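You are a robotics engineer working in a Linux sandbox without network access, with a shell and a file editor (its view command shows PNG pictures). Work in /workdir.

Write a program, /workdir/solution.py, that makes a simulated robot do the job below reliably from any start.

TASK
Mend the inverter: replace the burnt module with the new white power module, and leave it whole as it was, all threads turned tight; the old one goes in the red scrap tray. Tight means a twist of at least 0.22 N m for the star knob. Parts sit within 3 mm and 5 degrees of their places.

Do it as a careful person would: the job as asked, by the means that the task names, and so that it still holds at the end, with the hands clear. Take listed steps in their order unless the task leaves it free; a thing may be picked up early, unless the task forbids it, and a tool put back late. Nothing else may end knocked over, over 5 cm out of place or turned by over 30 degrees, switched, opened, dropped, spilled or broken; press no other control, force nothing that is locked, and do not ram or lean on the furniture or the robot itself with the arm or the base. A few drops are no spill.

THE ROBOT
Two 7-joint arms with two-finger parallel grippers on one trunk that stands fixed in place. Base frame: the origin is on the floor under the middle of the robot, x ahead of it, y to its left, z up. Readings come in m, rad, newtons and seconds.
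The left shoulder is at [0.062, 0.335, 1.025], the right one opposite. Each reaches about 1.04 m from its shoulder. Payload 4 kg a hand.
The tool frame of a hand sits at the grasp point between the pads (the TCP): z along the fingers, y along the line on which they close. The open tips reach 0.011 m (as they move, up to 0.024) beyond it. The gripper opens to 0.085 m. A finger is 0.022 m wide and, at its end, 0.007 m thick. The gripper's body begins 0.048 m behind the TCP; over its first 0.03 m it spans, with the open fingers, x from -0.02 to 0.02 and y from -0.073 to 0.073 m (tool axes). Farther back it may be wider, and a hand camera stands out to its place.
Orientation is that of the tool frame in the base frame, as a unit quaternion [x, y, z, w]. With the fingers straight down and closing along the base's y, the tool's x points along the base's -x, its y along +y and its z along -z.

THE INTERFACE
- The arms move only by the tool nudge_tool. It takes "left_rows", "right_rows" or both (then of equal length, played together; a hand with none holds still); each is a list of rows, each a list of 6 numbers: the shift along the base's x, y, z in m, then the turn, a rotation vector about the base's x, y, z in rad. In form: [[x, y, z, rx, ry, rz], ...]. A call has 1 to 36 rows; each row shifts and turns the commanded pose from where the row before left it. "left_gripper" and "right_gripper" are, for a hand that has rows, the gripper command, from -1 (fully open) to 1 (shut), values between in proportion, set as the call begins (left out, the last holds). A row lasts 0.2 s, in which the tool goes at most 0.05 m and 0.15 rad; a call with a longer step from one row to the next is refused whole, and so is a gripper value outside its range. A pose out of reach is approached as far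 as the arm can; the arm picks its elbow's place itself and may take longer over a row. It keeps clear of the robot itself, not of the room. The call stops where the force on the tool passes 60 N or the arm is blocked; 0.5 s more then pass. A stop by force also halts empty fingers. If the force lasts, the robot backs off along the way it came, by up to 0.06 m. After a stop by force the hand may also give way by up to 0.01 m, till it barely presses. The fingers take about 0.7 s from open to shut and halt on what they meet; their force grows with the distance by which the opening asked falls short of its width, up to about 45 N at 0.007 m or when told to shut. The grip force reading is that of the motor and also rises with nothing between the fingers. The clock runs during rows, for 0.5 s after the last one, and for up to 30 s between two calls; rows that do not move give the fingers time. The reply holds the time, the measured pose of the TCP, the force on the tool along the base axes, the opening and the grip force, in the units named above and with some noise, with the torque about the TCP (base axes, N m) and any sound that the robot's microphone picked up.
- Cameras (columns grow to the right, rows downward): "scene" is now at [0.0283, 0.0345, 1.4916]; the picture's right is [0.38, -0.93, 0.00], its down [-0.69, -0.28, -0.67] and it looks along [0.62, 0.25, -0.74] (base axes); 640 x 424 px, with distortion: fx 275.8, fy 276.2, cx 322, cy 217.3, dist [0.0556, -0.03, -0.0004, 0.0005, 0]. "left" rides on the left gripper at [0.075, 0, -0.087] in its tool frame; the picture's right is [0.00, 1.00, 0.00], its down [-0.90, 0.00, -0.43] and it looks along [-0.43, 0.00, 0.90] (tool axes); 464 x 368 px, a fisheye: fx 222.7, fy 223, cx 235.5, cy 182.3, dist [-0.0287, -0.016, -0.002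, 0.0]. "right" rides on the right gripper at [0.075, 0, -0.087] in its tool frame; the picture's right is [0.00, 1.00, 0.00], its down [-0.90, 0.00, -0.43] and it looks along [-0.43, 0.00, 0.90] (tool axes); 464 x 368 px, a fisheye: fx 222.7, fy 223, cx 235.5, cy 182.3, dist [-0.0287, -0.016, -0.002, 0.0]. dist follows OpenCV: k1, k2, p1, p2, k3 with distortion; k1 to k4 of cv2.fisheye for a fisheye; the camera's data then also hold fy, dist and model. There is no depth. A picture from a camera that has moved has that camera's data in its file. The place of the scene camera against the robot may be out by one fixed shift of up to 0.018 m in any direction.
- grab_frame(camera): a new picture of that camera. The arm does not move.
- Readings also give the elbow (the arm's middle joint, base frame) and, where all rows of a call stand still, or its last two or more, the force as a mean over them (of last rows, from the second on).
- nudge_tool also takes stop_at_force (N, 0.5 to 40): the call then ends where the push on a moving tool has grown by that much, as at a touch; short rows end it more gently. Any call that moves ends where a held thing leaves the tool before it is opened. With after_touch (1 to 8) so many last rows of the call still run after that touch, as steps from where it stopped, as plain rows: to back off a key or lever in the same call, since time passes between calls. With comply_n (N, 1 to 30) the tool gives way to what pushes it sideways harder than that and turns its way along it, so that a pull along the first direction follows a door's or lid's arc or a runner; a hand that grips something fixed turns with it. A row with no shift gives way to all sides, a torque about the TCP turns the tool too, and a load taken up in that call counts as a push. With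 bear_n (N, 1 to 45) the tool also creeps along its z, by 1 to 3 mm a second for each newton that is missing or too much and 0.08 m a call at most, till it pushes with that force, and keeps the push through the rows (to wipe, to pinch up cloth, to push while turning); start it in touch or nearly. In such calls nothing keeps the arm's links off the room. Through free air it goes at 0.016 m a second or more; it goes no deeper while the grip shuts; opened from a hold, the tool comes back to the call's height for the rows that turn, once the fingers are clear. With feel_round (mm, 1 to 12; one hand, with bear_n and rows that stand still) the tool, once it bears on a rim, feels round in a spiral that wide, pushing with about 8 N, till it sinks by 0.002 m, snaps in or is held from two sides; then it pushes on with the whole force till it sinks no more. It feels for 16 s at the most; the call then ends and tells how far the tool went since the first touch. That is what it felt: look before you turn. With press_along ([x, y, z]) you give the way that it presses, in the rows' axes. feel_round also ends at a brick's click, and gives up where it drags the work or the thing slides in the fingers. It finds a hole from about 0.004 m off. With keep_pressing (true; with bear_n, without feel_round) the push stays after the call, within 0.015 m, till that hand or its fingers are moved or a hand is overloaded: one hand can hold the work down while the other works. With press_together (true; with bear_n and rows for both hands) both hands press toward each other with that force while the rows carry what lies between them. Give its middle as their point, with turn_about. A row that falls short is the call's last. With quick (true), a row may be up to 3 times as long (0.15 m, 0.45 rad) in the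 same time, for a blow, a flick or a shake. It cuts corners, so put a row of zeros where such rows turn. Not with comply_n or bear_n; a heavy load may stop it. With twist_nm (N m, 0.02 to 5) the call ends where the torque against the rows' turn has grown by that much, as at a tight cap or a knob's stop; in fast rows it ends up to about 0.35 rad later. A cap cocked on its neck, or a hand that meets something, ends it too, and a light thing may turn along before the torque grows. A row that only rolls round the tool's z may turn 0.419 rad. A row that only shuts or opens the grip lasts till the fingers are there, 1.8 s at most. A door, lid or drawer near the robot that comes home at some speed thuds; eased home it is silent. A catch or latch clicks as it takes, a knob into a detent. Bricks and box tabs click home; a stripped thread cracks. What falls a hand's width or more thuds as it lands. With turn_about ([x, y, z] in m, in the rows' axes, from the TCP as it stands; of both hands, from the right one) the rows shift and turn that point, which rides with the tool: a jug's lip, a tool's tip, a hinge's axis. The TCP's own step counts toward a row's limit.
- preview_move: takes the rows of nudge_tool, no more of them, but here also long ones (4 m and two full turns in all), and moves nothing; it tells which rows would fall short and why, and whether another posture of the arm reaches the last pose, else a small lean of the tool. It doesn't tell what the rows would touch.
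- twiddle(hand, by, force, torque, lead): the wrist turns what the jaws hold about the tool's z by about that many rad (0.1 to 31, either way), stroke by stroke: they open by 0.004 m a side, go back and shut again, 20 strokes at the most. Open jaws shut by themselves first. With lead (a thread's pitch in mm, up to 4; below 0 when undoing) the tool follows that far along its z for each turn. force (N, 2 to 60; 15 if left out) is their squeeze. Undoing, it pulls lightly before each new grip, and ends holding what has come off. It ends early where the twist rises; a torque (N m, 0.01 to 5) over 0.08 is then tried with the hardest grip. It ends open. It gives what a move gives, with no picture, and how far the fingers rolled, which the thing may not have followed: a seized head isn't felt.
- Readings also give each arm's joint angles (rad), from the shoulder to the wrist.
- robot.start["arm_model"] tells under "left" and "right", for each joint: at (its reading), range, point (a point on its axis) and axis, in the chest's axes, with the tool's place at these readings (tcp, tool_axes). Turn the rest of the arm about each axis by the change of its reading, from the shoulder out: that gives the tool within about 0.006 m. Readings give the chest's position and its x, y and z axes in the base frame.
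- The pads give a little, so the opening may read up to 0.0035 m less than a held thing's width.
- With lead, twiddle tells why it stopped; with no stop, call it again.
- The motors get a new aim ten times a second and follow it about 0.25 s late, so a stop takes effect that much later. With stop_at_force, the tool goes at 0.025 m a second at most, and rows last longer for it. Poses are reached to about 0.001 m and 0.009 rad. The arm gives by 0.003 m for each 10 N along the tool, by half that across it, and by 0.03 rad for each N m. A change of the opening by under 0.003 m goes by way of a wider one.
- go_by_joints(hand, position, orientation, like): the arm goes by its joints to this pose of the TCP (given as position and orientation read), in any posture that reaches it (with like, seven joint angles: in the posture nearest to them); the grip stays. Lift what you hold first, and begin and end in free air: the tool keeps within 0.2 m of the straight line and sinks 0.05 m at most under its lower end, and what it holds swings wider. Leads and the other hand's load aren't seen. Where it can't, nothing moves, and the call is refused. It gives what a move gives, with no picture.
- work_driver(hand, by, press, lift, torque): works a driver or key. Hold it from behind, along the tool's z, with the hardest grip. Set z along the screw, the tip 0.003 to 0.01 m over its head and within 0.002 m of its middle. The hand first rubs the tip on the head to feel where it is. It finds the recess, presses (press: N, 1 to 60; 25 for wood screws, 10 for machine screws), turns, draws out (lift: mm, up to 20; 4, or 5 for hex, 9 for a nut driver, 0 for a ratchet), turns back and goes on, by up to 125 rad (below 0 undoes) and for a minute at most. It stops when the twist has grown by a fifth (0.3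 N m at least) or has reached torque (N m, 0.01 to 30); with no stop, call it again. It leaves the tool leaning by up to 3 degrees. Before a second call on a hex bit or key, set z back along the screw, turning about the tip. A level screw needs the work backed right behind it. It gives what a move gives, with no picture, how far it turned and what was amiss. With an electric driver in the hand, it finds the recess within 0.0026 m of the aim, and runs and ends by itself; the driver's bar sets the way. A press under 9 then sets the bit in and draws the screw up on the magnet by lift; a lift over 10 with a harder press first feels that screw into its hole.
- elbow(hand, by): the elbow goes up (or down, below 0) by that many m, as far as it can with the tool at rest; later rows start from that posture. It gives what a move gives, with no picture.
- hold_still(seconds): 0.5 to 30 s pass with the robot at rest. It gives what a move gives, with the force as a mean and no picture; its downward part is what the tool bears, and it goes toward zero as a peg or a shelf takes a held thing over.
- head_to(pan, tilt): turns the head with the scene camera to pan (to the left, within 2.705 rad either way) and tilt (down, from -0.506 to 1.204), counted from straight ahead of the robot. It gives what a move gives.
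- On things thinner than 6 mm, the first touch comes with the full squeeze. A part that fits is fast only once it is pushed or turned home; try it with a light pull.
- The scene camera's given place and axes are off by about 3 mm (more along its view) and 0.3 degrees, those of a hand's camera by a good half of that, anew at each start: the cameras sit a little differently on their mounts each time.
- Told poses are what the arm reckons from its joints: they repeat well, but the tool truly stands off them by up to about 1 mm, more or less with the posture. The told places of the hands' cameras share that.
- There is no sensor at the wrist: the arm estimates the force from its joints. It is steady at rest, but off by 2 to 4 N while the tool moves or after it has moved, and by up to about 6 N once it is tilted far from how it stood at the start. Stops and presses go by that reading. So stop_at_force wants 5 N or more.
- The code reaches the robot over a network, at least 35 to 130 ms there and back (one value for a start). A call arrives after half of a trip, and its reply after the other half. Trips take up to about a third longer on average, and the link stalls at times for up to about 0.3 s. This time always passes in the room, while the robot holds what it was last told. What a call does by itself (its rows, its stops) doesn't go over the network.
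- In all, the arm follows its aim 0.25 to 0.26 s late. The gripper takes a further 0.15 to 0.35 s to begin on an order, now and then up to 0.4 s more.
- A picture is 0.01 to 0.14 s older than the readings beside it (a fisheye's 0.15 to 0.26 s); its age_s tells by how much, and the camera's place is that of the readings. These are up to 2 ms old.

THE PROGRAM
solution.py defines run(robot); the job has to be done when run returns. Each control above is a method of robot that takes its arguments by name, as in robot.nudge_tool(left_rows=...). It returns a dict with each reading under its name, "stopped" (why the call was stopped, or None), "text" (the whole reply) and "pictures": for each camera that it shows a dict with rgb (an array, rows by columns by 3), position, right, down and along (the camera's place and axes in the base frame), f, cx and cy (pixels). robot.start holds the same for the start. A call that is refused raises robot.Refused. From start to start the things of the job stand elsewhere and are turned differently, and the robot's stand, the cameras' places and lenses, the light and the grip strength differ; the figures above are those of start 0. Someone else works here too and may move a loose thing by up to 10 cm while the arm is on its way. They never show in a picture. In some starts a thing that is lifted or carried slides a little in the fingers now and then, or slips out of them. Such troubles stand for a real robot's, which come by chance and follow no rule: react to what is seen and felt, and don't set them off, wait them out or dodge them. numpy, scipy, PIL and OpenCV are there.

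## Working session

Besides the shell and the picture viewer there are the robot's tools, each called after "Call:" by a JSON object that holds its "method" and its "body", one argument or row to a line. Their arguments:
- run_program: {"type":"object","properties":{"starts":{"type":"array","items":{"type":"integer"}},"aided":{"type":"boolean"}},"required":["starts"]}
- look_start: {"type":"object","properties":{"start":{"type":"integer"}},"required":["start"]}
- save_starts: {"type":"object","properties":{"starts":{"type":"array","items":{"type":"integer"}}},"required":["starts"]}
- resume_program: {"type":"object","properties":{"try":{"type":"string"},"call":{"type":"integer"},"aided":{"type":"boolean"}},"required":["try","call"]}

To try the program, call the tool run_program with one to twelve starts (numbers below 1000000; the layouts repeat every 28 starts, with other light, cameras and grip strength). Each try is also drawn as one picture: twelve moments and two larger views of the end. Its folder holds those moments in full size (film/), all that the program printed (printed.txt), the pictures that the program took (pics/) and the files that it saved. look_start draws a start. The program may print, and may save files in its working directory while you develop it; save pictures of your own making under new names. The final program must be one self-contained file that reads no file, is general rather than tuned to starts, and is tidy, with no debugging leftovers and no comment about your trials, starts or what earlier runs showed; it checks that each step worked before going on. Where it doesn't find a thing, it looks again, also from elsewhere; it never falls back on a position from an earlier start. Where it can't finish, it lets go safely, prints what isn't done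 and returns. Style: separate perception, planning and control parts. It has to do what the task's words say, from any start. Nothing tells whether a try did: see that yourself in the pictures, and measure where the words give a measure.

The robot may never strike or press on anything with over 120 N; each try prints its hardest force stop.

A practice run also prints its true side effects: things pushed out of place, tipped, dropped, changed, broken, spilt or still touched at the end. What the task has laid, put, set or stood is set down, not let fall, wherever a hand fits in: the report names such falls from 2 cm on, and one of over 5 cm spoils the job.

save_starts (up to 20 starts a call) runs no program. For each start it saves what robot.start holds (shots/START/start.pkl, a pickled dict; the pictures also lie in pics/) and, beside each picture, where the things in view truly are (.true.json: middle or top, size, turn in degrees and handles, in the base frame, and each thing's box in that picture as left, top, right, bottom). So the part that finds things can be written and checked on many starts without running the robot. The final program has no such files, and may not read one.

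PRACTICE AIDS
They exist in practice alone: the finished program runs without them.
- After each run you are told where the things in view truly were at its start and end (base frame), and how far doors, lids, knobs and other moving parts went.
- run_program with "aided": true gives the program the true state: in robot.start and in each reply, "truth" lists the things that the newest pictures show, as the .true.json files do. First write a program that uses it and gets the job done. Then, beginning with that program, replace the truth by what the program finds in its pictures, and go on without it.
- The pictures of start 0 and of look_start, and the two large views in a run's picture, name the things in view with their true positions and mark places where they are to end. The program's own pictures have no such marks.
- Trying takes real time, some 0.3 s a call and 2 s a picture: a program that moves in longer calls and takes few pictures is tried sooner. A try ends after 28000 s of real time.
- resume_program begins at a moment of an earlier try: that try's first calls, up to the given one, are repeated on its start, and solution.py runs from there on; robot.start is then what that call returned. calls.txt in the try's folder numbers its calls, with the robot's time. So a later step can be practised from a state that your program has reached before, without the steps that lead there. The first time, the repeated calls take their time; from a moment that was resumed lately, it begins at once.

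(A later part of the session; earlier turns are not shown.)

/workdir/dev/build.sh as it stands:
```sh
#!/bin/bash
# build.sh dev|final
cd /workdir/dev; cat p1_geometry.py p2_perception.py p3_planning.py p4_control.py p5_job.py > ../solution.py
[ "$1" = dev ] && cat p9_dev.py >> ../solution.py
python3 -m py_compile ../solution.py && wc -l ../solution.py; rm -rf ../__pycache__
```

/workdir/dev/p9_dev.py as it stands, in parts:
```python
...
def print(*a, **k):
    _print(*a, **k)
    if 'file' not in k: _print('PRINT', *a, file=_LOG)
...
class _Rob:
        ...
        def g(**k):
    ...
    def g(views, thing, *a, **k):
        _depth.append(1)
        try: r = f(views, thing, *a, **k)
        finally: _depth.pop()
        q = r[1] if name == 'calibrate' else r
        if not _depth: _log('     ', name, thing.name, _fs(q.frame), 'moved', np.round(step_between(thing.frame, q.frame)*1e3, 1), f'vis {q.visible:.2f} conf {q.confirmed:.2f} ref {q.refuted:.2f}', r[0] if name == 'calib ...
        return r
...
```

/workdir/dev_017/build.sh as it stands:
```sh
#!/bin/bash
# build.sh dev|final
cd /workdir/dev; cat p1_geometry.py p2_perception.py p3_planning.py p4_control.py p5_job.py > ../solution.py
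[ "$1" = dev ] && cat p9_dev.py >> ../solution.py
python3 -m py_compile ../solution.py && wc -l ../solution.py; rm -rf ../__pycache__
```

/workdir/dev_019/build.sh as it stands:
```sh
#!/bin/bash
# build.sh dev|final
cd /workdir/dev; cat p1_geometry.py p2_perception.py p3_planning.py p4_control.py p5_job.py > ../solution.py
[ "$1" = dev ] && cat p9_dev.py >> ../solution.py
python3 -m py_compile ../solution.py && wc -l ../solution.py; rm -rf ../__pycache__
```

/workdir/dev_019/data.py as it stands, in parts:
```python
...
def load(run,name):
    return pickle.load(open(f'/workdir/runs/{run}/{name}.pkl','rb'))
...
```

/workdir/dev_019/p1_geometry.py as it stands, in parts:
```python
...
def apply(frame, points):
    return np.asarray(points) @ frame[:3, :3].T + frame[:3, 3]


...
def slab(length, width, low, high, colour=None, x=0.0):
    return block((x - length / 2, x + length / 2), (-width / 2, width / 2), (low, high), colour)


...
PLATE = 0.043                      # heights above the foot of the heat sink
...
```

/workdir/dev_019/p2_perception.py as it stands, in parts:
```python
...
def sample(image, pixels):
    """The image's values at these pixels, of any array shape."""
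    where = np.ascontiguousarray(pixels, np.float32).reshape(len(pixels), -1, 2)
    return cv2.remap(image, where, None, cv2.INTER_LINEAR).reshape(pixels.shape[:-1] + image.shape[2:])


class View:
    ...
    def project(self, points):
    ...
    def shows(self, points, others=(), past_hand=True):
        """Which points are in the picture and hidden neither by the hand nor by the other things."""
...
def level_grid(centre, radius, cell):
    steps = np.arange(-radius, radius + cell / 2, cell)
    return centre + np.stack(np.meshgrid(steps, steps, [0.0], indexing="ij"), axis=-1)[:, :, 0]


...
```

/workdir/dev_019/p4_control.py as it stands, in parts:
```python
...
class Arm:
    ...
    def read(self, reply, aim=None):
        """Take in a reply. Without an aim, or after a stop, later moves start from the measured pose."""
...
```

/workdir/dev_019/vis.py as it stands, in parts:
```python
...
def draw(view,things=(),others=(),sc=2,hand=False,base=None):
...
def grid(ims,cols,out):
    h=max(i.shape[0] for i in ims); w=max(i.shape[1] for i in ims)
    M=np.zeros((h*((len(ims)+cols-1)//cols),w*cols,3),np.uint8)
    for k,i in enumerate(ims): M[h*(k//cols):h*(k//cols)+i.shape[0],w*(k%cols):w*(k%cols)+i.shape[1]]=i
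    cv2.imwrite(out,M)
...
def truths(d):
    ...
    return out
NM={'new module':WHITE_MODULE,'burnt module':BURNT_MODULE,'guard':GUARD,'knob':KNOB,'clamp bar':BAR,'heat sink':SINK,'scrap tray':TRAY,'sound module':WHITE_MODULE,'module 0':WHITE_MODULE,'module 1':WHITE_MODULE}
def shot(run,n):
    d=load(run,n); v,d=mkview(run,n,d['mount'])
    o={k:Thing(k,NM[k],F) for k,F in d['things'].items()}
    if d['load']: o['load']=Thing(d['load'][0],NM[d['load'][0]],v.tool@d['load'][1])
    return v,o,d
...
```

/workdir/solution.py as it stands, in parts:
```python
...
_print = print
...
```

View /tmp/a.png

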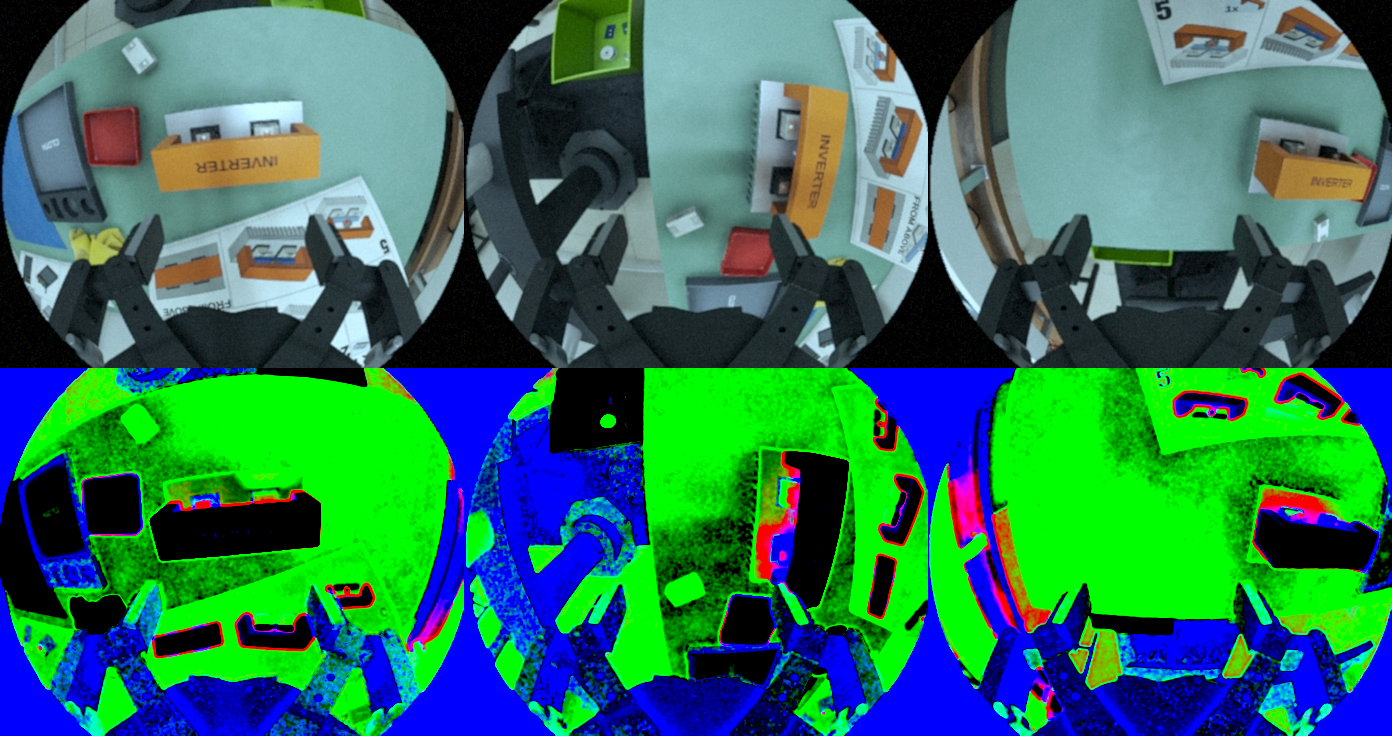

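```bash
cd /workdir && ls shots | wc -l && cat dev/data.py && python3 - <<'E'
exec(open('/workdir/dev/vis.py').read())
def chroma(rgb):
    s=cv2.GaussianBlur(rgb,(0,0),0.9)+4
    return np.dstack([np.log(s[...,0]/s[...,1]),np.log(s[...,2]/s[...,1]),s.max(2)]).astype(np.float32)
seen=set()
for r in sorted(glob.glob('runs/0[12][0789]_start*')):
    run=r.split('/')[1]; st=run.split('start')[1]
    if st in seen or not os.path.exists(r+'/p012.pkl'): continue
    seen.add(st); v,o,d=shot(run,'p012'); c=chroma(v.rgb)
    T={t.name:t for t in truths(d)}
    if 'heat sink' not in T: continue
    S=T['heat sink'].frame; g=level_grid(S[:3,3],0.16,0.01).reshape(-1,3); g=g[v.shows(g,T.values())&(g[:,0]<0.76)]
    b=np.median(sample(c,v.project(g)[:,None])[:,0],0)
    out=f'{st:>3} bench {b[0]:.2f} {b[1]:.2f} {b[2]:.0f}'
    for k,P in (('white',[[0,0.009,.022],[0,-.009,.022],[.008,0,.022],[-.008,0,.022]]),('heat sink',[[x,y,PLATE] for x in(-.06,0,.06) for y in(-.04,.04)]),('guard',[[x,y,.065] for x in(-.07,.07) for y in(-.01,.01)])):
        if k in T:
            p=apply(T[k].frame,P); p=p[v.shows(p,[t for n,t in T.items() if n!=k])]
            if len(p): m=np.median(sample(c,v.project(p)[:,None])[:,0],0); out+=f' | {k[:4]} {m[0]-b[0]:.2f} {m[1]-b[1]:.2f} {m[2]/b[2]:.2f}'
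    print(out)
E
```

```text
40
import pickle,json,numpy as np,cv2,glob
from scipy.spatial.transform import Rotation
np.set_printoptions(precision=4,suppress=True,linewidth=170)
def load(run,name):
    return pickle.load(open(f'/workdir/runs/{run}/{name}.pkl','rb'))
def toolof(st):
    T=np.eye(4); T[:3,:3]=Rotation.from_quat(st['left_orientation']).as_matrix(); T[:3,3]=st['left_position']; return T
 10 bench -0.25 -0.10 166 | whit 0.20 0.06 1.22 | heat 0.20 0.10 1.13 | guar 0.78 -0.74 1.27
 11 bench -0.15 -0.19 167 | whit 0.17 0.12 1.47 | heat 0.18 0.12 1.12 | guar 0.71 -0.78 1.32
 12 bench -0.14 -0.20 186 | whit 0.17 0.09 1.32 | heat 0.18 0.12 1.10 | guar 0.68 -0.78 1.30
 13 bench -0.13 -0.12 162 | whit 0.18 0.07 1.31 | heat 0.18 0.10 1.13 | guar 0.74 -0.71 1.36
 14 bench -0.26 -0.11 170 | whit 0.21 0.09 1.42 | heat 0.22 0.10 1.12 | guar 0.79 -0.75 1.28
 15 bench -0.21 -0.09 145 | whit 0.24 0.04 0.73 | heat 0.19 0.11 1.12 | guar 0.76 -0.78 1.31
 16 bench -0.15 -0.15 156 | whit 0.19 0.08 1.27 | heat 0.18 0.12 1.13 | guar 0.73 -0.79 1.37
 17 bench -0.13 -0.16 161 | whit 0.16 0.10 1.61 | heat 0.18 0.12 1.17 | guar 0.72 -0.77 1.38
 26 bench -0.19 -0.09 156 | whit 0.19 0.07 1.38 | heat 0.20 0.09 1.09 | guar 0.76 -0.73 1.30
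  4 bench -0.20 -0.10 160 | whit 0.19 0.06 1.11 | heat 0.18 0.11 1.09 | guar 0.73 -0.73 1.26
  6 bench -0.19 -0.11 189 | whit 0.19 0.08 1.27 | heat 0.18 0.11 1.10 | guar 0.71 -0.76 1.28
  8 bench -0.18 -0.16 147 | whit 0.19 0.08 1.27 | heat 0.19 0.11 1.09 | guar 0.76 -0.78 1.32
 18 bench -0.19 -0.14 161 | whit 0.18 0.08 1.28 | heat 0.18 0.12 1.11 | guar 0.74 -0.78 1.29
 19 bench -0.15 -0.24 161 | heat 0.18 0.13 1.15 | guar 0.70 -0.86 1.38
 20 bench -0.26 -0.10 166 | whit 0.19 0.08 1.34 | heat 0.19 0.10 1.12 | guar 0.69 -0.81 1.27
 21 bench -0.11 -0.22 154 | whit 0.18 0.08 1.33 | heat 0.19 0.11 1.15 | guar 0.75 -0.81 1.38
 22 bench -0.13 -0.21 152 | whit 0.18 0.09 1.34 | heat 0.18 0.12 1.14 | guar 0.73 -0.78 1.34
 24 bench -0.21 -0.11 163 | whit 0.20 0.06 1.08 | heat 0.19 0.11 1.11 | guar 0.71 -0.82 1.32
 25 bench -0.23 -0.14 154 | whit 0.21 0.08 1.21 | heat 0.21 0.12 1.03 | guar 0.80 -0.82 1.29
 27 bench -0.15 -0.11 183 | whit 0.18 0.06 1.21 | heat 0.17 0.10 1.08 | guar 0.69 -0.65 1.27
 28 bench -0.21 -0.13 158 | whit 0.19 0.10 1.55 | heat 0.20 0.12 1.12 | guar 0.75 -0.76 1.31
 29 bench -0.45 -0.01 154 | heat 0.19 0.10 1.27 | guar 0.76 -0.74 1.06
 30 bench -0.15 -0.17 172 | whit 0.19 0.05 1.08 | heat 0.17 0.11 1.04 | guar 0.69 -0.71 1.29
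 31 bench -0.23 -0.13 150 | whit 0.20 0.09 1.36 | heat 0.21 0.11 1.09 | guar 0.78 -0.76 1.28
 32 bench -0.18 -0.16 152 | whit 0.19 0.06 1.08 | heat 0.19 0.12 1.11 | guar 0.76 -0.78 1.30
 33 bench -0.19 -0.13 171 | whit 0.19 0.09 1.40 | heat 0.19 0.12 1.10 | guar 0.70 -0.81 1.36
 34 bench -0.13 -0.16 157 | whit 0.17 0.08 1.35 | heat 0.18 0.13 1.15 | guar 0.75 -0.79 1.37
 35 bench -0.13 -0.16 146 | whit 0.20 0.05 1.10 | heat 0.18 0.12 1.13 | guar 0.73 -0.80 1.37
 36 bench -0.19 -0.14 189 | whit 0.18 0.08 1.18 | heat 0.19 0.11 1.06 | guar 0.68 -0.70 1.23
 37 bench -0.18 -0.13 160 | whit 0.19 0.06 1.08 | heat 0.18 0.12 1.10 | guar 0.70 -0.84 1.35
 38 bench -0.17 -0.15 171 | whit 0.19 0.07 1.18 | heat 0.18 0.12 1.06 | guar 0.74 -0.80 1.30
 39 bench -0.15 -0.17 180 | whit 0.16 0.12 1.42 | heat 0.17 0.13 1.13 | guar 0.69 -0.75 1.28
```

```bash
cd /workdir && dev/build.sh dev && cat >> solution.py <<'E'
def _run(robot):
    def show(d): _print(d['t'], np.round(d['left_position'],3), d['left_gripper_width'], d['left_gripper_force'], d['stopped'], [l for l in d['text'].split('\n') if 'heard' in l])
    show(robot.nudge_tool(left_rows=[[0]*6], left_gripper=1-2*0.047/0.085))
    robot.grab_frame(camera='left')
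    show(robot.nudge_tool(left_rows=[[0,0,.004,0,0,0]]*5, stop_at_force=20))
    show(robot.nudge_tool(left_rows=[[0,0,.0195,0,0,0]]*3+[[.026,.012,0,0,0,.036]]*2))
    show(robot.nudge_tool(left_rows=[[-.026,-.012,0,0,0,0]]*2+[[0,0,.02,0,0,0]]*4))
    d=robot.grab_frame(camera='left'); _print([(t['centre'],t['yaw'],t['tilt']) for t in d['truth'] if 'white' in t['name']])
E
```

```text
1373 ../solution.py
```

Call:
{"method": "resume_program", "body": {
  "try": "020_start38",
  "call": 169,
  "aided": true
}}

```text
start 38: the program ran to its end; ended at 544 s after 2 calls; force stops 0; side effects: hb module1 is still touched; hb burnt was dropped, not set down; picture: runs/021_start38/film.png
truly, at the start (base frame, m): white power module middle [0.665, 0.371, 0.795], turned -90.0 degrees; white power module middle [0.53, 0.252, 0.752], turned -98.0 degrees; blue clamp bar middle [0.665, 0.335, 0.81], turned -90.0 degrees; orange finger guard middle [0.665, 0.335, 0.816], turned -90.0 degrees; burnt module middle [0.665, 0.299, 0.795], turned -90.0 degrees; red scrap tray top [0.72, 0.157, 0.744], turned -90.0 degrees; finned heat sink middle [0.665, 0.335, 0.783], turned -90.0 degrees; tone generator cord middle [0.52, 0.941, 0.779]
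truly, at the end (base frame, m): white power module middle [0.665, 0.371, 0.795], turned -90.0 degrees; white power module middle [0.561, 0.252, 0.752], turned -97.0 degrees; blue clamp bar middle [0.708, 0.527, 0.75], turned 26.0 degrees; star knob middle [0.797, 0.553, 0.751], turned -111.0 degrees; orange finger guard middle [0.558, 0.56, 0.772], turned -90.0 degrees; burnt module middle [0.749, 0.171, 0.758], turned 4.0 degrees; red scrap tray top [0.721, 0.158, 0.744], turned -91.0 degrees; finned heat sink middle [0.665, 0.335, 0.783], turned -90.0 degrees; red scrap tray middle [0.721, 0.158, 0.751], turned -91.0 degrees; grey caddy middle [0.651, -0.025, 0.753], turned -90.0 degrees; leaflet middle [0.934, 0.332, 0.873], turned -84.0 degrees; yellow cloth middle [0.868, -0.003, 0.761], its own corners [[0.853, 0.016, 0.741], [0.877, -0.101, 0.742], [0.818, 0.025, 0.768], [0.836, 0.089, 0.741]], 20% lying open
543.8 [0.562 0.252 0.772] 0.05 9.9 None []
CRASH AttributeError("'NoneType' object has no attribute 'arm'")
```

```bash
cd /workdir && sed -i 's/^def _run(robot):$/def _run(robot):\n    robot = robot.r/' solution.py && tail -9 solution.py | head -3
```

```text
def _run(robot):
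    robot = robot.r
    def show(d): _print(d['t'], np.round(d['left_position'],3), d['left_gripper_width'], d['left_gripper_force'], d['stopped'], [l for l in d['text'].split('\n') if 'heard' in l])
```

Call:
{"method": "resume_program", "body": {
  "try": "020_start38",
  "call": 169,
  "aided": true
}}

```text
start 38: the program ran to its end; ended at 549 s after 6 calls; force stops 0; side effects: hb module1 is still touched; hb burnt was dropped, not set down; picture: runs/022_start38/film.png
truly, at the start (base frame, m): white power module middle [0.665, 0.371, 0.795], turned -90.0 degrees; white power module middle [0.53, 0.252, 0.752], turned -98.0 degrees; blue clamp bar middle [0.665, 0.335, 0.81], turned -90.0 degrees; orange finger guard middle [0.665, 0.335, 0.816], turned -90.0 degrees; burnt module middle [0.665, 0.299, 0.795], turned -90.0 degrees; red scrap tray top [0.72, 0.157, 0.744], turned -90.0 degrees; finned heat sink middle [0.665, 0.335, 0.783], turned -90.0 degrees; tone generator cord middle [0.52, 0.941, 0.779]
truly, at the end (base frame, m): white power module middle [0.665, 0.371, 0.795], turned -90.0 degrees; white power module middle [0.561, 0.252, 0.907], turned -93.0 degrees; blue clamp bar middle [0.708, 0.527, 0.75], turned 26.0 degrees; star knob middle [0.797, 0.553, 0.751], turned -111.0 degrees; orange finger guard middle [0.558, 0.56, 0.772], turned -90.0 degrees; burnt module middle [0.749, 0.171, 0.758], turned 4.0 degrees; red scrap tray top [0.721, 0.158, 0.744], turned -91.0 degrees; finned heat sink middle [0.665, 0.335, 0.783], turned -90.0 degrees; red scrap tray middle [0.721, 0.158, 0.751], turned -91.0 degrees; grey caddy middle [0.651, -0.025, 0.753], turned -90.0 degrees; leaflet middle [0.934,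 0.332, 0.873], turned -84.0 degrees; yellow cloth middle [0.868, -0.003, 0.761], its own corners [[0.853, 0.016, 0.741], [0.877, -0.101, 0.742], [0.818, 0.025, 0.768], [0.836, 0.089, 0.741]], 20% lying open
543.8 [0.562 0.252 0.772] 0.05 9.9 None []
545.6 [0.561 0.252 0.792] 0.05 10.5 None []
547.2 [0.614 0.276 0.849] 0.05 10.2 None []
549.0 [0.561 0.252 0.93 ] 0.05 9.6 None []
[([0.665, 0.371, 0.795], -90.0, 0), ([0.561, 0.252, 0.907], -93.0, 1)]
```

```bash
cd /workdir && sed -i 's|left_gripper=1-2\*0.047/0.085|left_gripper=1|' solution.py && tail -7 solution.py | head -2
```

```text
    def show(d): _print(d['t'], np.round(d['left_position'],3), d['left_gripper_width'], d['left_gripper_force'], d['stopped'], [l for l in d['text'].split('\n') if 'heard' in l])
    show(robot.nudge_tool(left_rows=[[0]*6], left_gripper=1))
```

Call:
{"method": "resume_program", "body": {
  "try": "020_start38",
  "call": 169,
  "aided": true
}}

```text
start 38: the program ran to its end; ended at 550 s after 6 calls; force stops 0; side effects: hb module1 is still touched; hb burnt was dropped, not set down; picture: runs/023_start38/film.png
truly, at the start (base frame, m): white power module middle [0.665, 0.371, 0.795], turned -90.0 degrees; white power module middle [0.53, 0.252, 0.752], turned -98.0 degrees; blue clamp bar middle [0.665, 0.335, 0.81], turned -90.0 degrees; orange finger guard middle [0.665, 0.335, 0.816], turned -90.0 degrees; burnt module middle [0.665, 0.299, 0.795], turned -90.0 degrees; red scrap tray top [0.72, 0.157, 0.744], turned -90.0 degrees; finned heat sink middle [0.665, 0.335, 0.783], turned -90.0 degrees; tone generator cord middle [0.52, 0.941, 0.779]
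truly, at the end (base frame, m): white power module middle [0.665, 0.371, 0.795], turned -90.0 degrees; white power module middle [0.561, 0.252, 0.911], turned -93.0 degrees; blue clamp bar middle [0.708, 0.527, 0.75], turned 26.0 degrees; star knob middle [0.797, 0.553, 0.751], turned -111.0 degrees; orange finger guard middle [0.558, 0.56, 0.772], turned -90.0 degrees; burnt module middle [0.749, 0.171, 0.758], turned 4.0 degrees; red scrap tray top [0.721, 0.158, 0.744], turned -91.0 degrees; finned heat sink middle [0.665, 0.335, 0.783], turned -90.0 degrees; red scrap tray middle [0.721, 0.158, 0.751], turned -91.0 degrees; grey caddy middle [0.651, -0.025, 0.753], turned -90.0 degrees; leaflet middle [0.934, 0.332, 0.873], turned -84.0 degrees; yellow cloth middle [0.868, -0.003, 0.761], its own corners [[0.853, 0.016, 0.741], [0.877, -0.101, 0.742], [0.818, 0.025, 0.768], [0.836, 0.089, 0.741]], 20% lying open
544.5 [0.562 0.252 0.772] 0.05 33.5 None []
546.3 [0.561 0.252 0.791] 0.05 34.0 None []
547.9 [0.614 0.276 0.849] 0.05 33.7 None []
549.8 [0.562 0.252 0.93 ] 0.05 33.3 None []
[([0.665, 0.371, 0.795], -90.0, 0), ([0.561, 0.252, 0.911], -93.0, 0)]
```

```bash
cd /workdir && python3 - <<'E'
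exec(open('/workdir/dev/vis.py').read())
for n in ('v4','v5','m0','m1','m2','m3','m4','m5'):
    d=load('014_start11',n); print(n,np.round(d['state']['left_position'],3),d['state']['left_gripper_width'],[(t['centre'],t['yaw'],t['tilt']) for t in d['truth'] if 'white' in t['name'] and abs(t['centre'][0]-.665)>.003])
E
sed -n 284,296p runs/019_start21/log.txt | cut -c1-330; sed -n 92,101p runs/019_start22/log.txt | cut -c1-260
```

```text
v4 [0.665 0.565 0.87 ] 0.0848 [([0.561, 0.311, 0.752], -99.0, 0)]
v5 [0.664 0.334 0.88 ] 0.0848 [([0.561, 0.311, 0.752], -99.0, 0)]
m0 [0.56 0.31 0.88] 0.0707 [([0.561, 0.311, 0.752], -99.0, 0)]
m1 [0.56  0.31  0.819] 0.0707 [([0.561, 0.311, 0.752], -99.0, 0)]
m2 [0.56  0.311 0.769] 0.0499 [([0.56, 0.311, 0.752], -99.0, 0)]
m3 [0.56 0.31 0.88] 0.0 [([0.562, 0.311, 0.752], -99.0, 0)]
m4 [0.56  0.485 0.88 ] 0.0 [([0.562, 0.311, 0.752], -99.0, 0)]
m5 [0.56  0.485 0.789] 0.0 [([0.562, 0.311, 0.752], -99.0, 0)]
192 t727 nudge_tool left_rows=1x sum [0. 0. 0.] 0.0 left_gripper=1 -> [665.4 530.8 796.2] yaw -89.8 tilt 0.2 w 0.0456 F [1.6, -1.4, 0.2] Tz 0.19 j7 -1.066  
193 PIC white [0.666, 0.321] 0.783 y-90.0 t0; white [0.665, 0.249] 0.783 y90.0 t0; blue [0.666, 0.285] 0.805 y-90.0 t0; orange [0.666, 0.53] 0.74 y-90.0 t0; burnt [0.721, 0.106] 0.744 y-90.0 t0; finned [0.665, 0.285] 0.74 y-90.0 t0; red [0.72, 0.107] 0.74 y-90.0 t0
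      fit_pose guard [665.4 530.3 739.2] yaw 90.0 tilt 0.0 moved [ 0.  -0.3 -0.  -0.  -0.   0.4] vis 0.49 conf 1.00 ref 0.00 
194 t729 nudge_tool left_rows=5x sum [ 0.  0. 20.] 0.0 stop_at_force=20 -> [665.7 530.6 817.2] yaw -90.0 tilt 0.2 w 0.0459 F [2.7, -0.7, -0.7] Tz -0.17 j7 -1.072  
== fit_in
195 t730 nudge_tool left_rows=15x sum [ -85.  -244.8   82.2] -0.0 -> [666.  530.3 843.5] yaw -89.9 tilt 0.3 w 0.0019 F [1.0, 0.1, 0.4] Tz -0.19 j7 -1.077 stopped in row 3: the held thing left the tool; the commanded pose is now the measured one 
PRINT fit guard: it slipped out of the fingers; trying again
== recover
196 t731 nudge_tool left_rows=5x sum [ 0.  0. 20.] 0.0 -> [665.1 530.2 861.5] yaw -89.8 tilt 0.0 w 0.0 F [1.8, 1.5, 0.1] Tz -0.16 j7 -1.084  
197 t733 nudge_tool left_rows=1x sum [0. 0. 0.] 0.0 left_gripper=-1.0 -> [665.2 530.2 861.2] yaw -89.8 tilt 0.0 w 0.0849 F [2.2, 1.9, 0.1] Tz -0.09 j7 -1.084  
== hunt
198 t735 nudge_tool left_rows=6x sum [ 0.2 -0.5 75.7] -0.0 -> [665.  530.3 936.4] yaw -89.8 tilt 0.3 w 0.0849 F [2.0, 0.7, 0.8] Tz -0.05 j7 -1.112  
199 PIC white [0.666, 0.321] 0.783 y-90.0 t0; white [0.665, 0.249] 0.783 y90.0 t0; blue [0.666, 0.285] 0.805 y-90.0 t0; star [0.665, 0.285] 0.815 y-56.0 t0; orange [0.666, 0.53] 0.74 y-90.0 t0; burnt [0.721, 0.106] 0.744 y-90.0 t0; finned [0.665, 0.285] 0.74 y-90.0 t0
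61 t334 nudge_tool left_rows=5x sum [ 0.  0. 20.] 0.0 stop_at_force=20 -> [666.  284.9 851.6] yaw -90.0 tilt 0.4 w 0.02 F [0.2, 0.0, -2.5] Tz -0.17 j7 -1.457  
== park
62 t336 nudge_tool left_rows=7x sum [-120.1    0.7   15. ] 0.0 -> [545.5 285.4 867.2] yaw -90.0 tilt 0.4 w 0.0 F [1.1, -1.0, -0.4] Tz 0.0 j7 -1.431 stopped in row 7: the held thing left the tool; the commanded pose is now the measured one ['heard: thud']
PRINT take off bar: it slipped out of the fingers; trying again
== recover
63 t338 nudge_tool left_rows=5x sum [ 0.  0. 20.] 0.0 -> [545.2 285.1 887.4] yaw -90.0 tilt 0.4 w 0.0 F [0.8, -0.4, -0.7] Tz -0.04 j7 -1.442  
64 t340 nudge_tool left_rows=1x sum [0. 0. 0.] 0.0 left_gripper=-1.0 -> [545.3 285.1 887.5] yaw -90.0 tilt 0.4 w 0.0853 F [1.1, -0.8, -0.7] Tz 0.0 j7 -1.443  
== hunt
65 t341 nudge_tool left_rows=5x sum [-0.2 -0.7 52.6] 0.0 -> [545.4 284.3 940.1] yaw -90.0 tilt 0.3 w 0.0853 F [0.4, 1.7, -1.8] Tz -0.04 j7 -1.473  
66 PIC white [0.665, 0.321] 0.783 y-90.0 t0; white [0.585, 0.132] 0.74 y-37.0 t0; blue [0.585, 0.292] 0.74 y-69.0 t180; star [0.675, 0.455] 0.74 y-61.0 t0; orange [0.561, 0.505] 0.74 y-90.0 t0; burnt [0.665, 0.249] 0.783 y-90.0 t0; finned [0.665, 0.285] 0.74 y
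```

```bash
cd /workdir && for s in 30 34 36 37; do echo == $s; grep -n "out of reach" runs/020_start$s/log.txt | head -4 | sed 's/left hand out of reach, approached as far as the arm can//; s/nudge_tool left_rows=//; s/ F \[.*Tz//' | cut -c1-260; done; grep -B4 -m1 "out of reach" runs/020_start36/log.txt | sed 's/ F \[.*Tz//' | cut -c1-160; sed -n '/== close_on clamp bar/,+12p' runs/020_start37/log.txt | tail -12 | sed 's/ F \[.*Tz//'| cut -c1-200
```

```text
== 30
83:60 t328 20x sum [23.  64.7  0. ] 116.3 -> [819.4 381.7 871.5] yaw 131.2 tilt 7.9 w 0.0853 0.0 j7 0.915  [': row 6 (row 6: joint 4 at its end (1 is at the shoulder); short by 0.003 m and 0.052 rad)']
85:61 t331 30x sum [-49.  37.   0.] 208.5 -> [807.  390.1 870.9] yaw 175.9 tilt 8.3 w 0.0853 0.06 j7 0.124  [': row 8 (row 8: joint 4 at its end (1 is at the shoulder); short by 0.002 m and 0.14 rad)']
190:150 t501 30x sum [   0.2   -0.4 -143.8] 0.1 stop_at_force=15 -> [767.8 236.5 946.9] yaw -58.1 tilt 2.9 w 0.0 0.08 j7 -2.246  [': row 1 (row 1: joint 4 at its end (1 is at the shoulder); short by 0.002 m and 0.052 rad)']
191:151 t502 7x sum [ 0.  0. 30.] 0.0 -> [765.9 236.1 959.3] yaw -58.2 tilt 3.4 w 0.0 -0.07 j7 -2.25  [': row 4 (row 4: joint 4 at its end (1 is at the shoulder); short by 0.005 m and 0.0 rad)']
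== 34
83:60 t324 20x sum [23.1 64.6  0. ] 116.3 -> [819.4 376.5 871.2] yaw 131.4 tilt 7.8 w 0.0852 0.14 j7 0.906  [': row 6 (row 6: joint 4 at its end (1 is at the shoulder); short by 0.003 m and 0.052 rad)']
85:61 t327 30x sum [-49.   36.2   0. ] 208.3 -> [808.8 382.1 870.6] yaw 168.4 tilt 7.6 w 0.0852 0.21 j7 0.25  [': row 7 (row 7: joint 4 at its end (1 is at the shoulder); short by 0.001 m and 0.14 rad)']
173:133 t455 3x sum [  0.   0. -20.] 0.0 -> [715.5 167.3 885.5] yaw -171.6 tilt 7.5 w 0.0499 -0.02 j7 -0.38  [': row 2 (row 2: joint 4 at its end (1 is at the shoulder); short by 0.006 m and 0.105 rad)']
175:135 t461 7x sum [ 0.  0. 30.] 0.0 -> [713.6 168.1 901.7] yaw -171.6 tilt 7.1 w 0.0852 -0.02 j7 -0.382  [': row 5 (row 5: joint 4 at its end (1 is at the shoulder); short by 0.005 m and 0.0 rad)']
== 36
139:106 t402 7x sum [ 0.  0. 30.] 0.0 -> [641.2 293.3 906. ] yaw -90.7 tilt 24.4 w 0.0851 -0.07 j7 -1.63  [': row 5 (row 5: joint 6 at its end (1 is at the shoulder); short by 0.005 m and 0.0 rad)']
168:130 t449 35x sum [12.3  5.1 45.9] -214.9 -> [717.2 133.5 948.3] yaw 49.2 tilt 7.6 w 0.0851 0.02 j7 1.991  [': row 25 (row 25: joint 4 at its end (1 is at the shoulder); short by 0.002 m and 0.122 rad)']
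169:131 t450 7x sum [ 0.  0. 30.] 0.0 -> [716.1 134.2 957.2] yaw 49.3 tilt 7.5 w 0.0851 -0.24 j7 1.993  [': row 3 (row 3: joint 4 at its end (1 is at the shoulder); short by 0.005 m and 0.0 rad)']
171:133 t452 12x sum [ 0.  0. 60.] 0.0 -> [714.5 134.1 966.3] yaw 49.2 tilt 7.5 w 0.0851 -0.11 j7 1.991  [': row 3 (row 3: joint 4 at its end (1 is at the shoulder); short by 0.006 m and 0.0 rad)']
== 37
139:106 t406 7x sum [ 0.  0. 30.] 0.0 -> [641.9 484.4 889.2] yaw -89.6 tilt 21.9 w 0.0852 0.13 j7 -1.306  [': row 1 (row 1: joint 6 at its end (1 is at the shoulder); short by 0.005 m and 0.0 rad)']
102 t395 nudge_tool left_rows=8x sum [ 65.4 -25.3  80.1] 0.9 -> [642.9 292.4 866.6] yaw -90.6 tilt 0.2 w 0.0198 0.03 j7 -1.368  
103 t396 nudge_tool left_rows=3x sum [ 0.  0. 45.] 0.0 -> [643.  292.  911.7] yaw -90.6 tilt 0.1 w 0.0198 -0.13 j7 -1.389  
104 t399 nudge_tool left_rows=4x sum [  0.   0. -20.] -0.0 -> [643.3 292.9 893.6] yaw -90.7 tilt 24.5 w 0.0198 0.08 j7 -1.658  
105 t400 nudge_tool left_rows=1x sum [0. 0. 0.] 0.0 left_gripper=-1.0 -> [642.5 292.6 894. ] yaw -90.7 tilt 24.5 w 0.0851 0.02 j7 -1.658  
106 t402 nudge_tool left_rows=7x sum [ 0.  0. 30.] 0.0 -> [641.2 293.3 906. ] yaw -90.7 tilt 24.4 w 0.0851 -0.07 j7 -1.63  ['left hand out of reach, approached 
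91 t384 nudge_tool left_rows=1x sum [0. 0. 0.] 0.0 left_gripper=-1.0 -> [584.2 635.5 816. ] yaw -0.3 tilt 0.1 w 0.0852 -0.11 j7 -2.19  
92 t387 nudge_tool left_rows=14x sum [0.6 1.4 0. ] -90.0 -> [584.  636.8 816.6] yaw -90.3 tilt 0.2 w 0.0852 0.05 j7 -0.806  
93 t388 nudge_tool left_rows=2x sum [0.  0.6 1.2] 0.1 stop_at_force=15 -> [584.1 636.7 817.3] yaw -90.3 tilt 0.2 w 0.0852 -0.04 j7 -0.808  
94 PIC white [0.665, 0.471] 0.783 y-90.0 t0; white [0.627, 0.254] 0.74 y18.0 t0; blue [0.584, 0.638] 0.74 y-91.0 t0; star [0.642, 0.583] 0.729 y10.0 t55; orange [0.54, 0.435] 0.74 y-90.0 t0; burnt [0.
      fit_pose clamp bar [582.8 636.4 739. ] yaw 89.4 tilt 0.0 moved [-1.2 -1.6 -0.   0.   0.  -7.7] vis 1.00 conf 1.00 ref 0.00 
95 t390 nudge_tool left_rows=1x sum [0. 0. 0.] 0.0 left_gripper=0.06 -> [584.1 636.7 817.3] yaw -90.3 tilt 0.2 w 0.0399 -0.02 j7 -0.808  
96 t391 nudge_tool left_rows=3x sum [-1.3 -0.9  0. ] -0.4 -> [582.8 636.1 817. ] yaw -90.3 tilt 0.2 w 0.0399 -0.1 j7 -0.806  
97 t393 nudge_tool left_rows=5x sum [ -0.    0.2 -16.8] -0.1 stop_at_force=15 -> [582.8 636.3 800. ] yaw -90.8 tilt 0.2 w 0.0399 -0.03 j7 -0.794  
98 t395 nudge_tool left_rows=9x sum [ -0.    0.1 -34.3] 0.1 stop_at_force=10 -> [582.8 636.7 765.9] yaw -90.8 tilt 0.2 w 0.0399 -0.01 j7 -0.782  
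99 t397 nudge_tool left_rows=1x sum [0. 0. 0.] 0.0 left_gripper=1 -> [582.8 636.7 765.5] yaw -90.8 tilt 0.2 w 0.0201 -0.02 j7 -0.782  
100 PIC white [0.665, 0.471] 0.783 y-90.0 t0; white [0.627, 0.254] 0.74 y18.0 t0; blue [0.583, 0.638] 0.74 y-91.0 t0; orange [0.54, 0.435] 0.74 y-90.0 t0; burnt [0.665, 0.399] 0.783 y-90.0 t0; finned 
      fit_pose clamp bar [582.3 636.5 739. ] yaw 89.2 tilt 0.0 moved [-0.5  0.1 -0.   0.  -0.  -2.5] vis 0.63 conf 0.98 ref 0.00 
```

```bash
cd /workdir && cat > dev/drops.py <<'E'
exec(open('/workdir/dev/vis.py').read())
import json
def drops(pattern='020_*'):
    for f in sorted(glob.glob(f'/workdir/runs/{pattern}/drops.json')):
        for r in json.load(open(f)):
            r['run']=f.split('/')[-2]
            if r['truth'] and r['truth']['foot_top_z'][0]>0.7 and len(r['near'])>0: yield r
def crop(v,im,centre,half,sc):
    c=((v.project(np.array(centre))+0.5)*sc).astype(int)
    return cv2.getRectSubPix(im,(2*half,2*half),(float(c[0]),float(c[1])))
E
python3 - <<'E'
exec(open('/workdir/dev/drops.py').read())
ims=[]
for r in drops():
    t=r['truth']
    if (r['name']=='knob' and r['run'][-2:] in('28','31','34','36')) or (r['name']=='new module' and r['run'][-2:] in('32','35','37','39')) or (r['name']=='burnt module' and r['run'][-2:] in('28','33','35','39')):
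        for n in (r['near']*3)[:3]:
            v,o,d=shot(r['run'],f'p{n:03d}'); c=crop(v,draw(v,sc=3),t['centre'],100,3)
            cv2.putText(c,f"{r['run'][-2:]} {r['name'][:5]} t{t['tilt']}",(2,14),0,0.5,(0,255,255),1); ims.append(c)
grid(ims,9,'/tmp/a.png')
E
```

```text
(no output)
```

View /tmp/a.png

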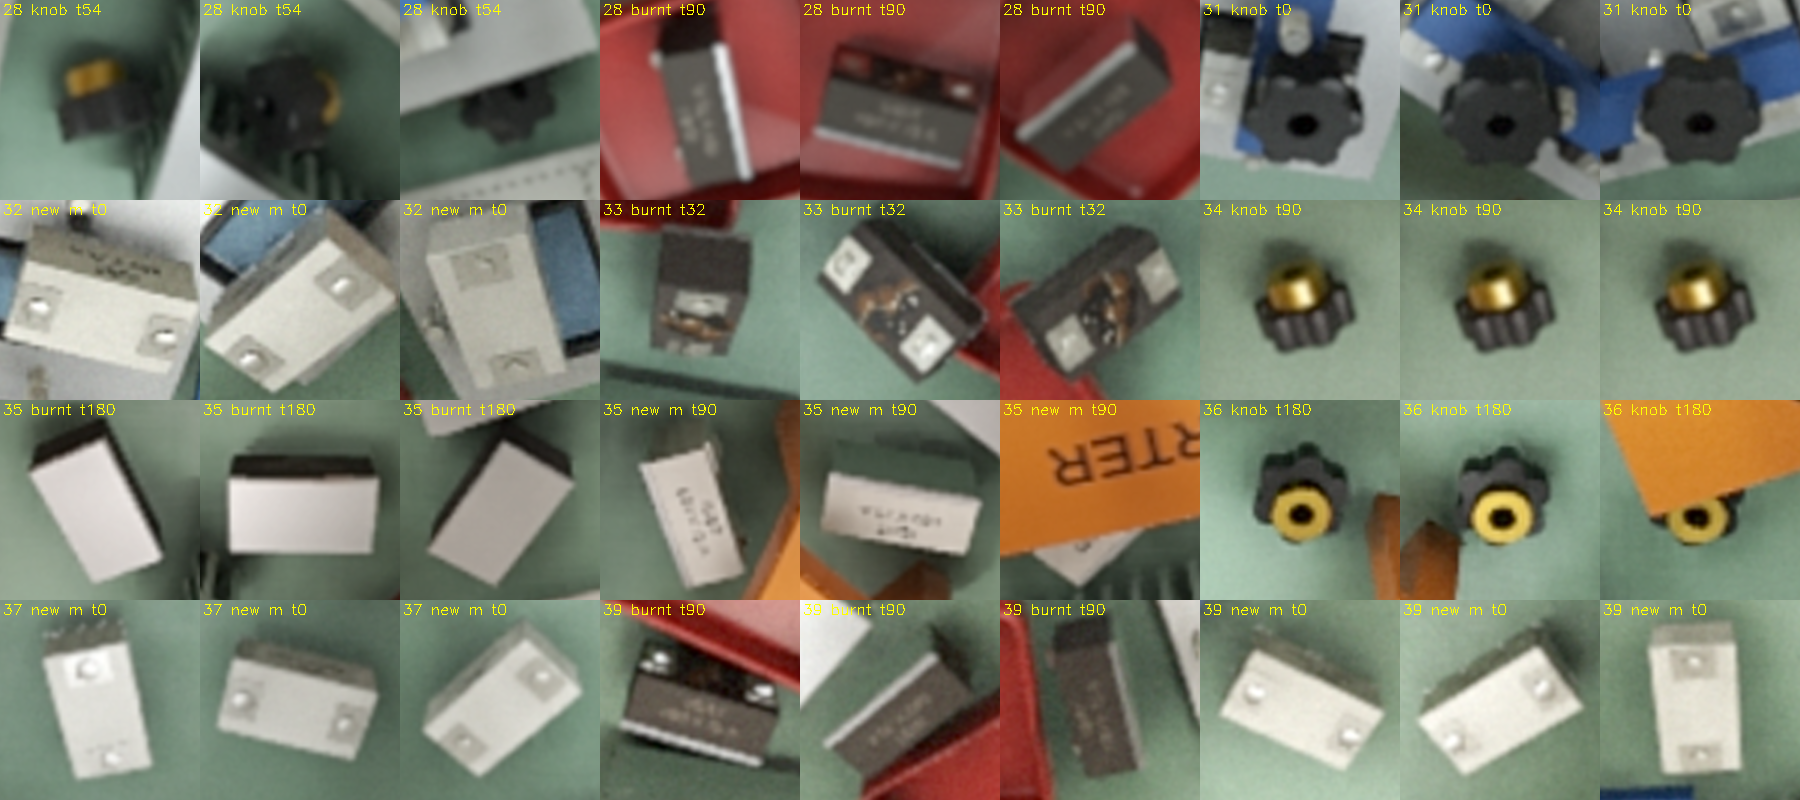

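```bash
cd /workdir && python3 - <<'E'
exec(open('/workdir/dev/drops.py').read())
# colours of the brass hub, and tray close-up for wall thickness
def chroma(rgb):
    s=cv2.GaussianBlur(rgb,(0,0),0.9)+4
    return np.dstack([np.log(s[...,0]/s[...,1]),np.log(s[...,2]/s[...,1]),s.max(2)]).astype(np.float32)
ims=[]
for r in drops():
    t=r['truth']
    if r['name']=='knob' and t['tilt']>0:
        v,o,d=shot(r['run'],f"p{r['near'][0]:03d}"); 
        ims.append(crop(v,draw(v,sc=3),t['centre'],75,3)); ims.append(crop(v,draw(v,sc=3,base=255*np.dstack([v.colours['orange'],v.colours['pale'],v.colours['dark']])),t['centre'],75,3))
grid(ims,8,'/tmp/a.png')
v,o,d=shot('019_start25','p098'); T=o['scrap tray']; a=cv2.imread('/tmp/a.png')
im=draw(v,sc=4)
for ins in (0,.003):
  for z in (.022,):
    for q in v.project(apply(T.frame,slab(.1-2*ins,.09-2*ins,z-.0001,z).edge_points[::3])): cv2.circle(im,tuple(int((x+.5)*4) for x in q),1,(255,255,0),-1)
b=crop(v,im,T.frame[:3,3],300,4); c=np.zeros((600,1800,3),np.uint8); c[:300,:1200]=a[:300]; c[:,1200:]=b; cv2.imwrite('/tmp/a.png',c)
print([t for t in d['truth'] if 'tray' in t['name']])
E
```

```text
[]
```

View /tmp/a.png

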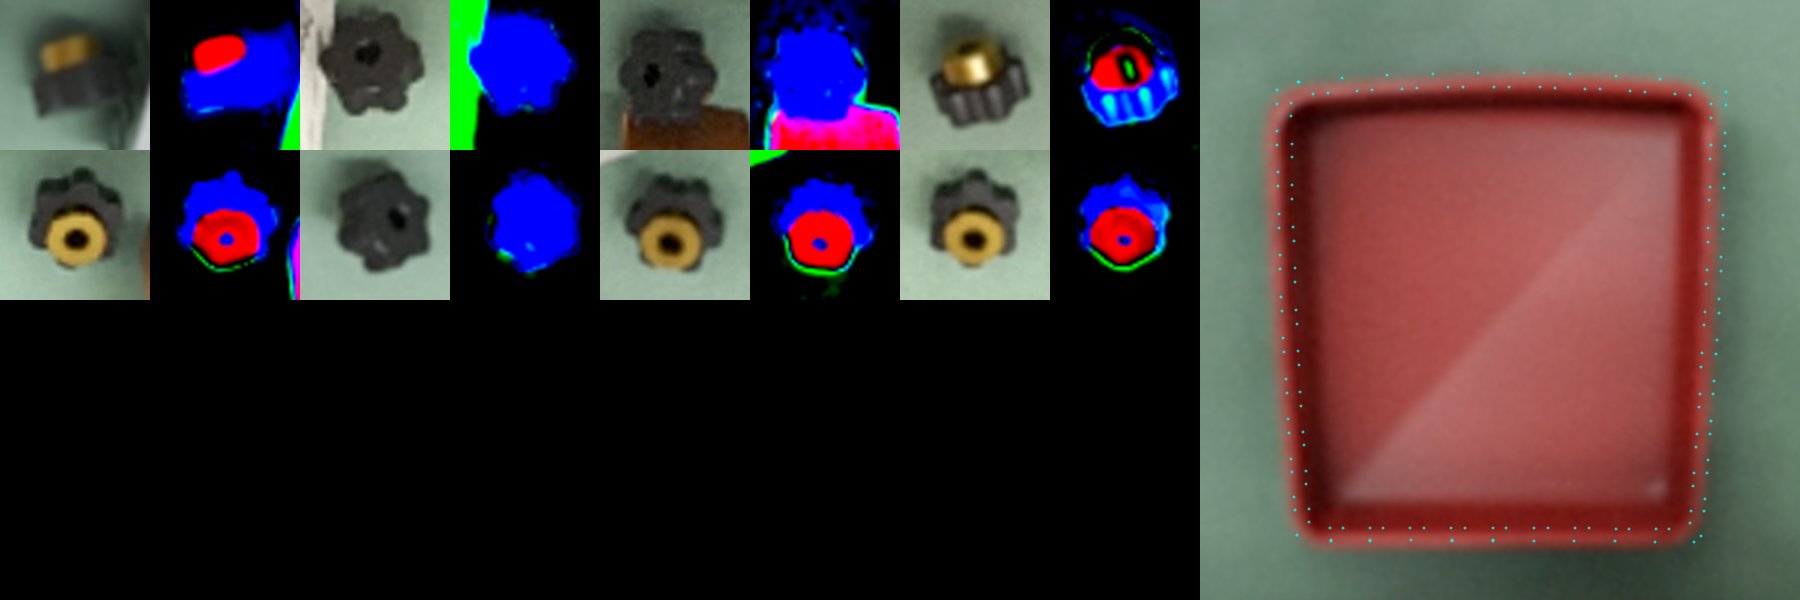

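```bash
cd /workdir && python3 - <<'E'
exec(open('/workdir/dev/drops.py').read())
ims=[]
def ortho(v,c,z,half=0.024):
    g=level_grid(np.array([c[0],c[1],z]),half,0.00016); im=sample(v.rgb,v.project(g)); im=(255*(im/255)**0.6).astype(np.uint8)[:,:,::-1].copy()
    n=len(im)//2
    for r in (0.010,0.016): cv2.circle(im,(n,n),int(r/0.00016),(255,255,0),1)
    return im
for r in drops():
    t=r['truth']
    if r['name']=='knob' and r['run'][-2:] in('31','39'):
        print(t)
        for n in r['near'][:3]:
            v,o,d=shot(r['run'],f"p{n:03d}")
            ims.append(ortho(v,t['centre'],t['foot_top_z'][1]))
grid(ims,6,'/tmp/a.png')
E
grep -h "left_gripper=1 .* w 0.03" runs/01[79]*/log.txt runs/020*/log.txt | sed 's/.* w //; s/ F.*//' | sort | uniq -c
```

```text
{'name': 'star knob', 'centre': [0.659, 0.304, 0.826], 'size': [0.035, 0.032, 0.023], 'yaw': 9.0, 'tilt': 0, 'foot_top_z': [0.815, 0.838]}
{'name': 'star knob', 'centre': [0.716, 0.472, 0.751], 'size': [0.035, 0.032, 0.023], 'yaw': 98.0, 'tilt': 180, 'foot_top_z': [0.74, 0.763]}
      8 0.0318
     35 0.0319
     60 0.032
     12 0.0321
      1 0.0325
      2 0.0328
      1 0.0331
      1 0.0333
```

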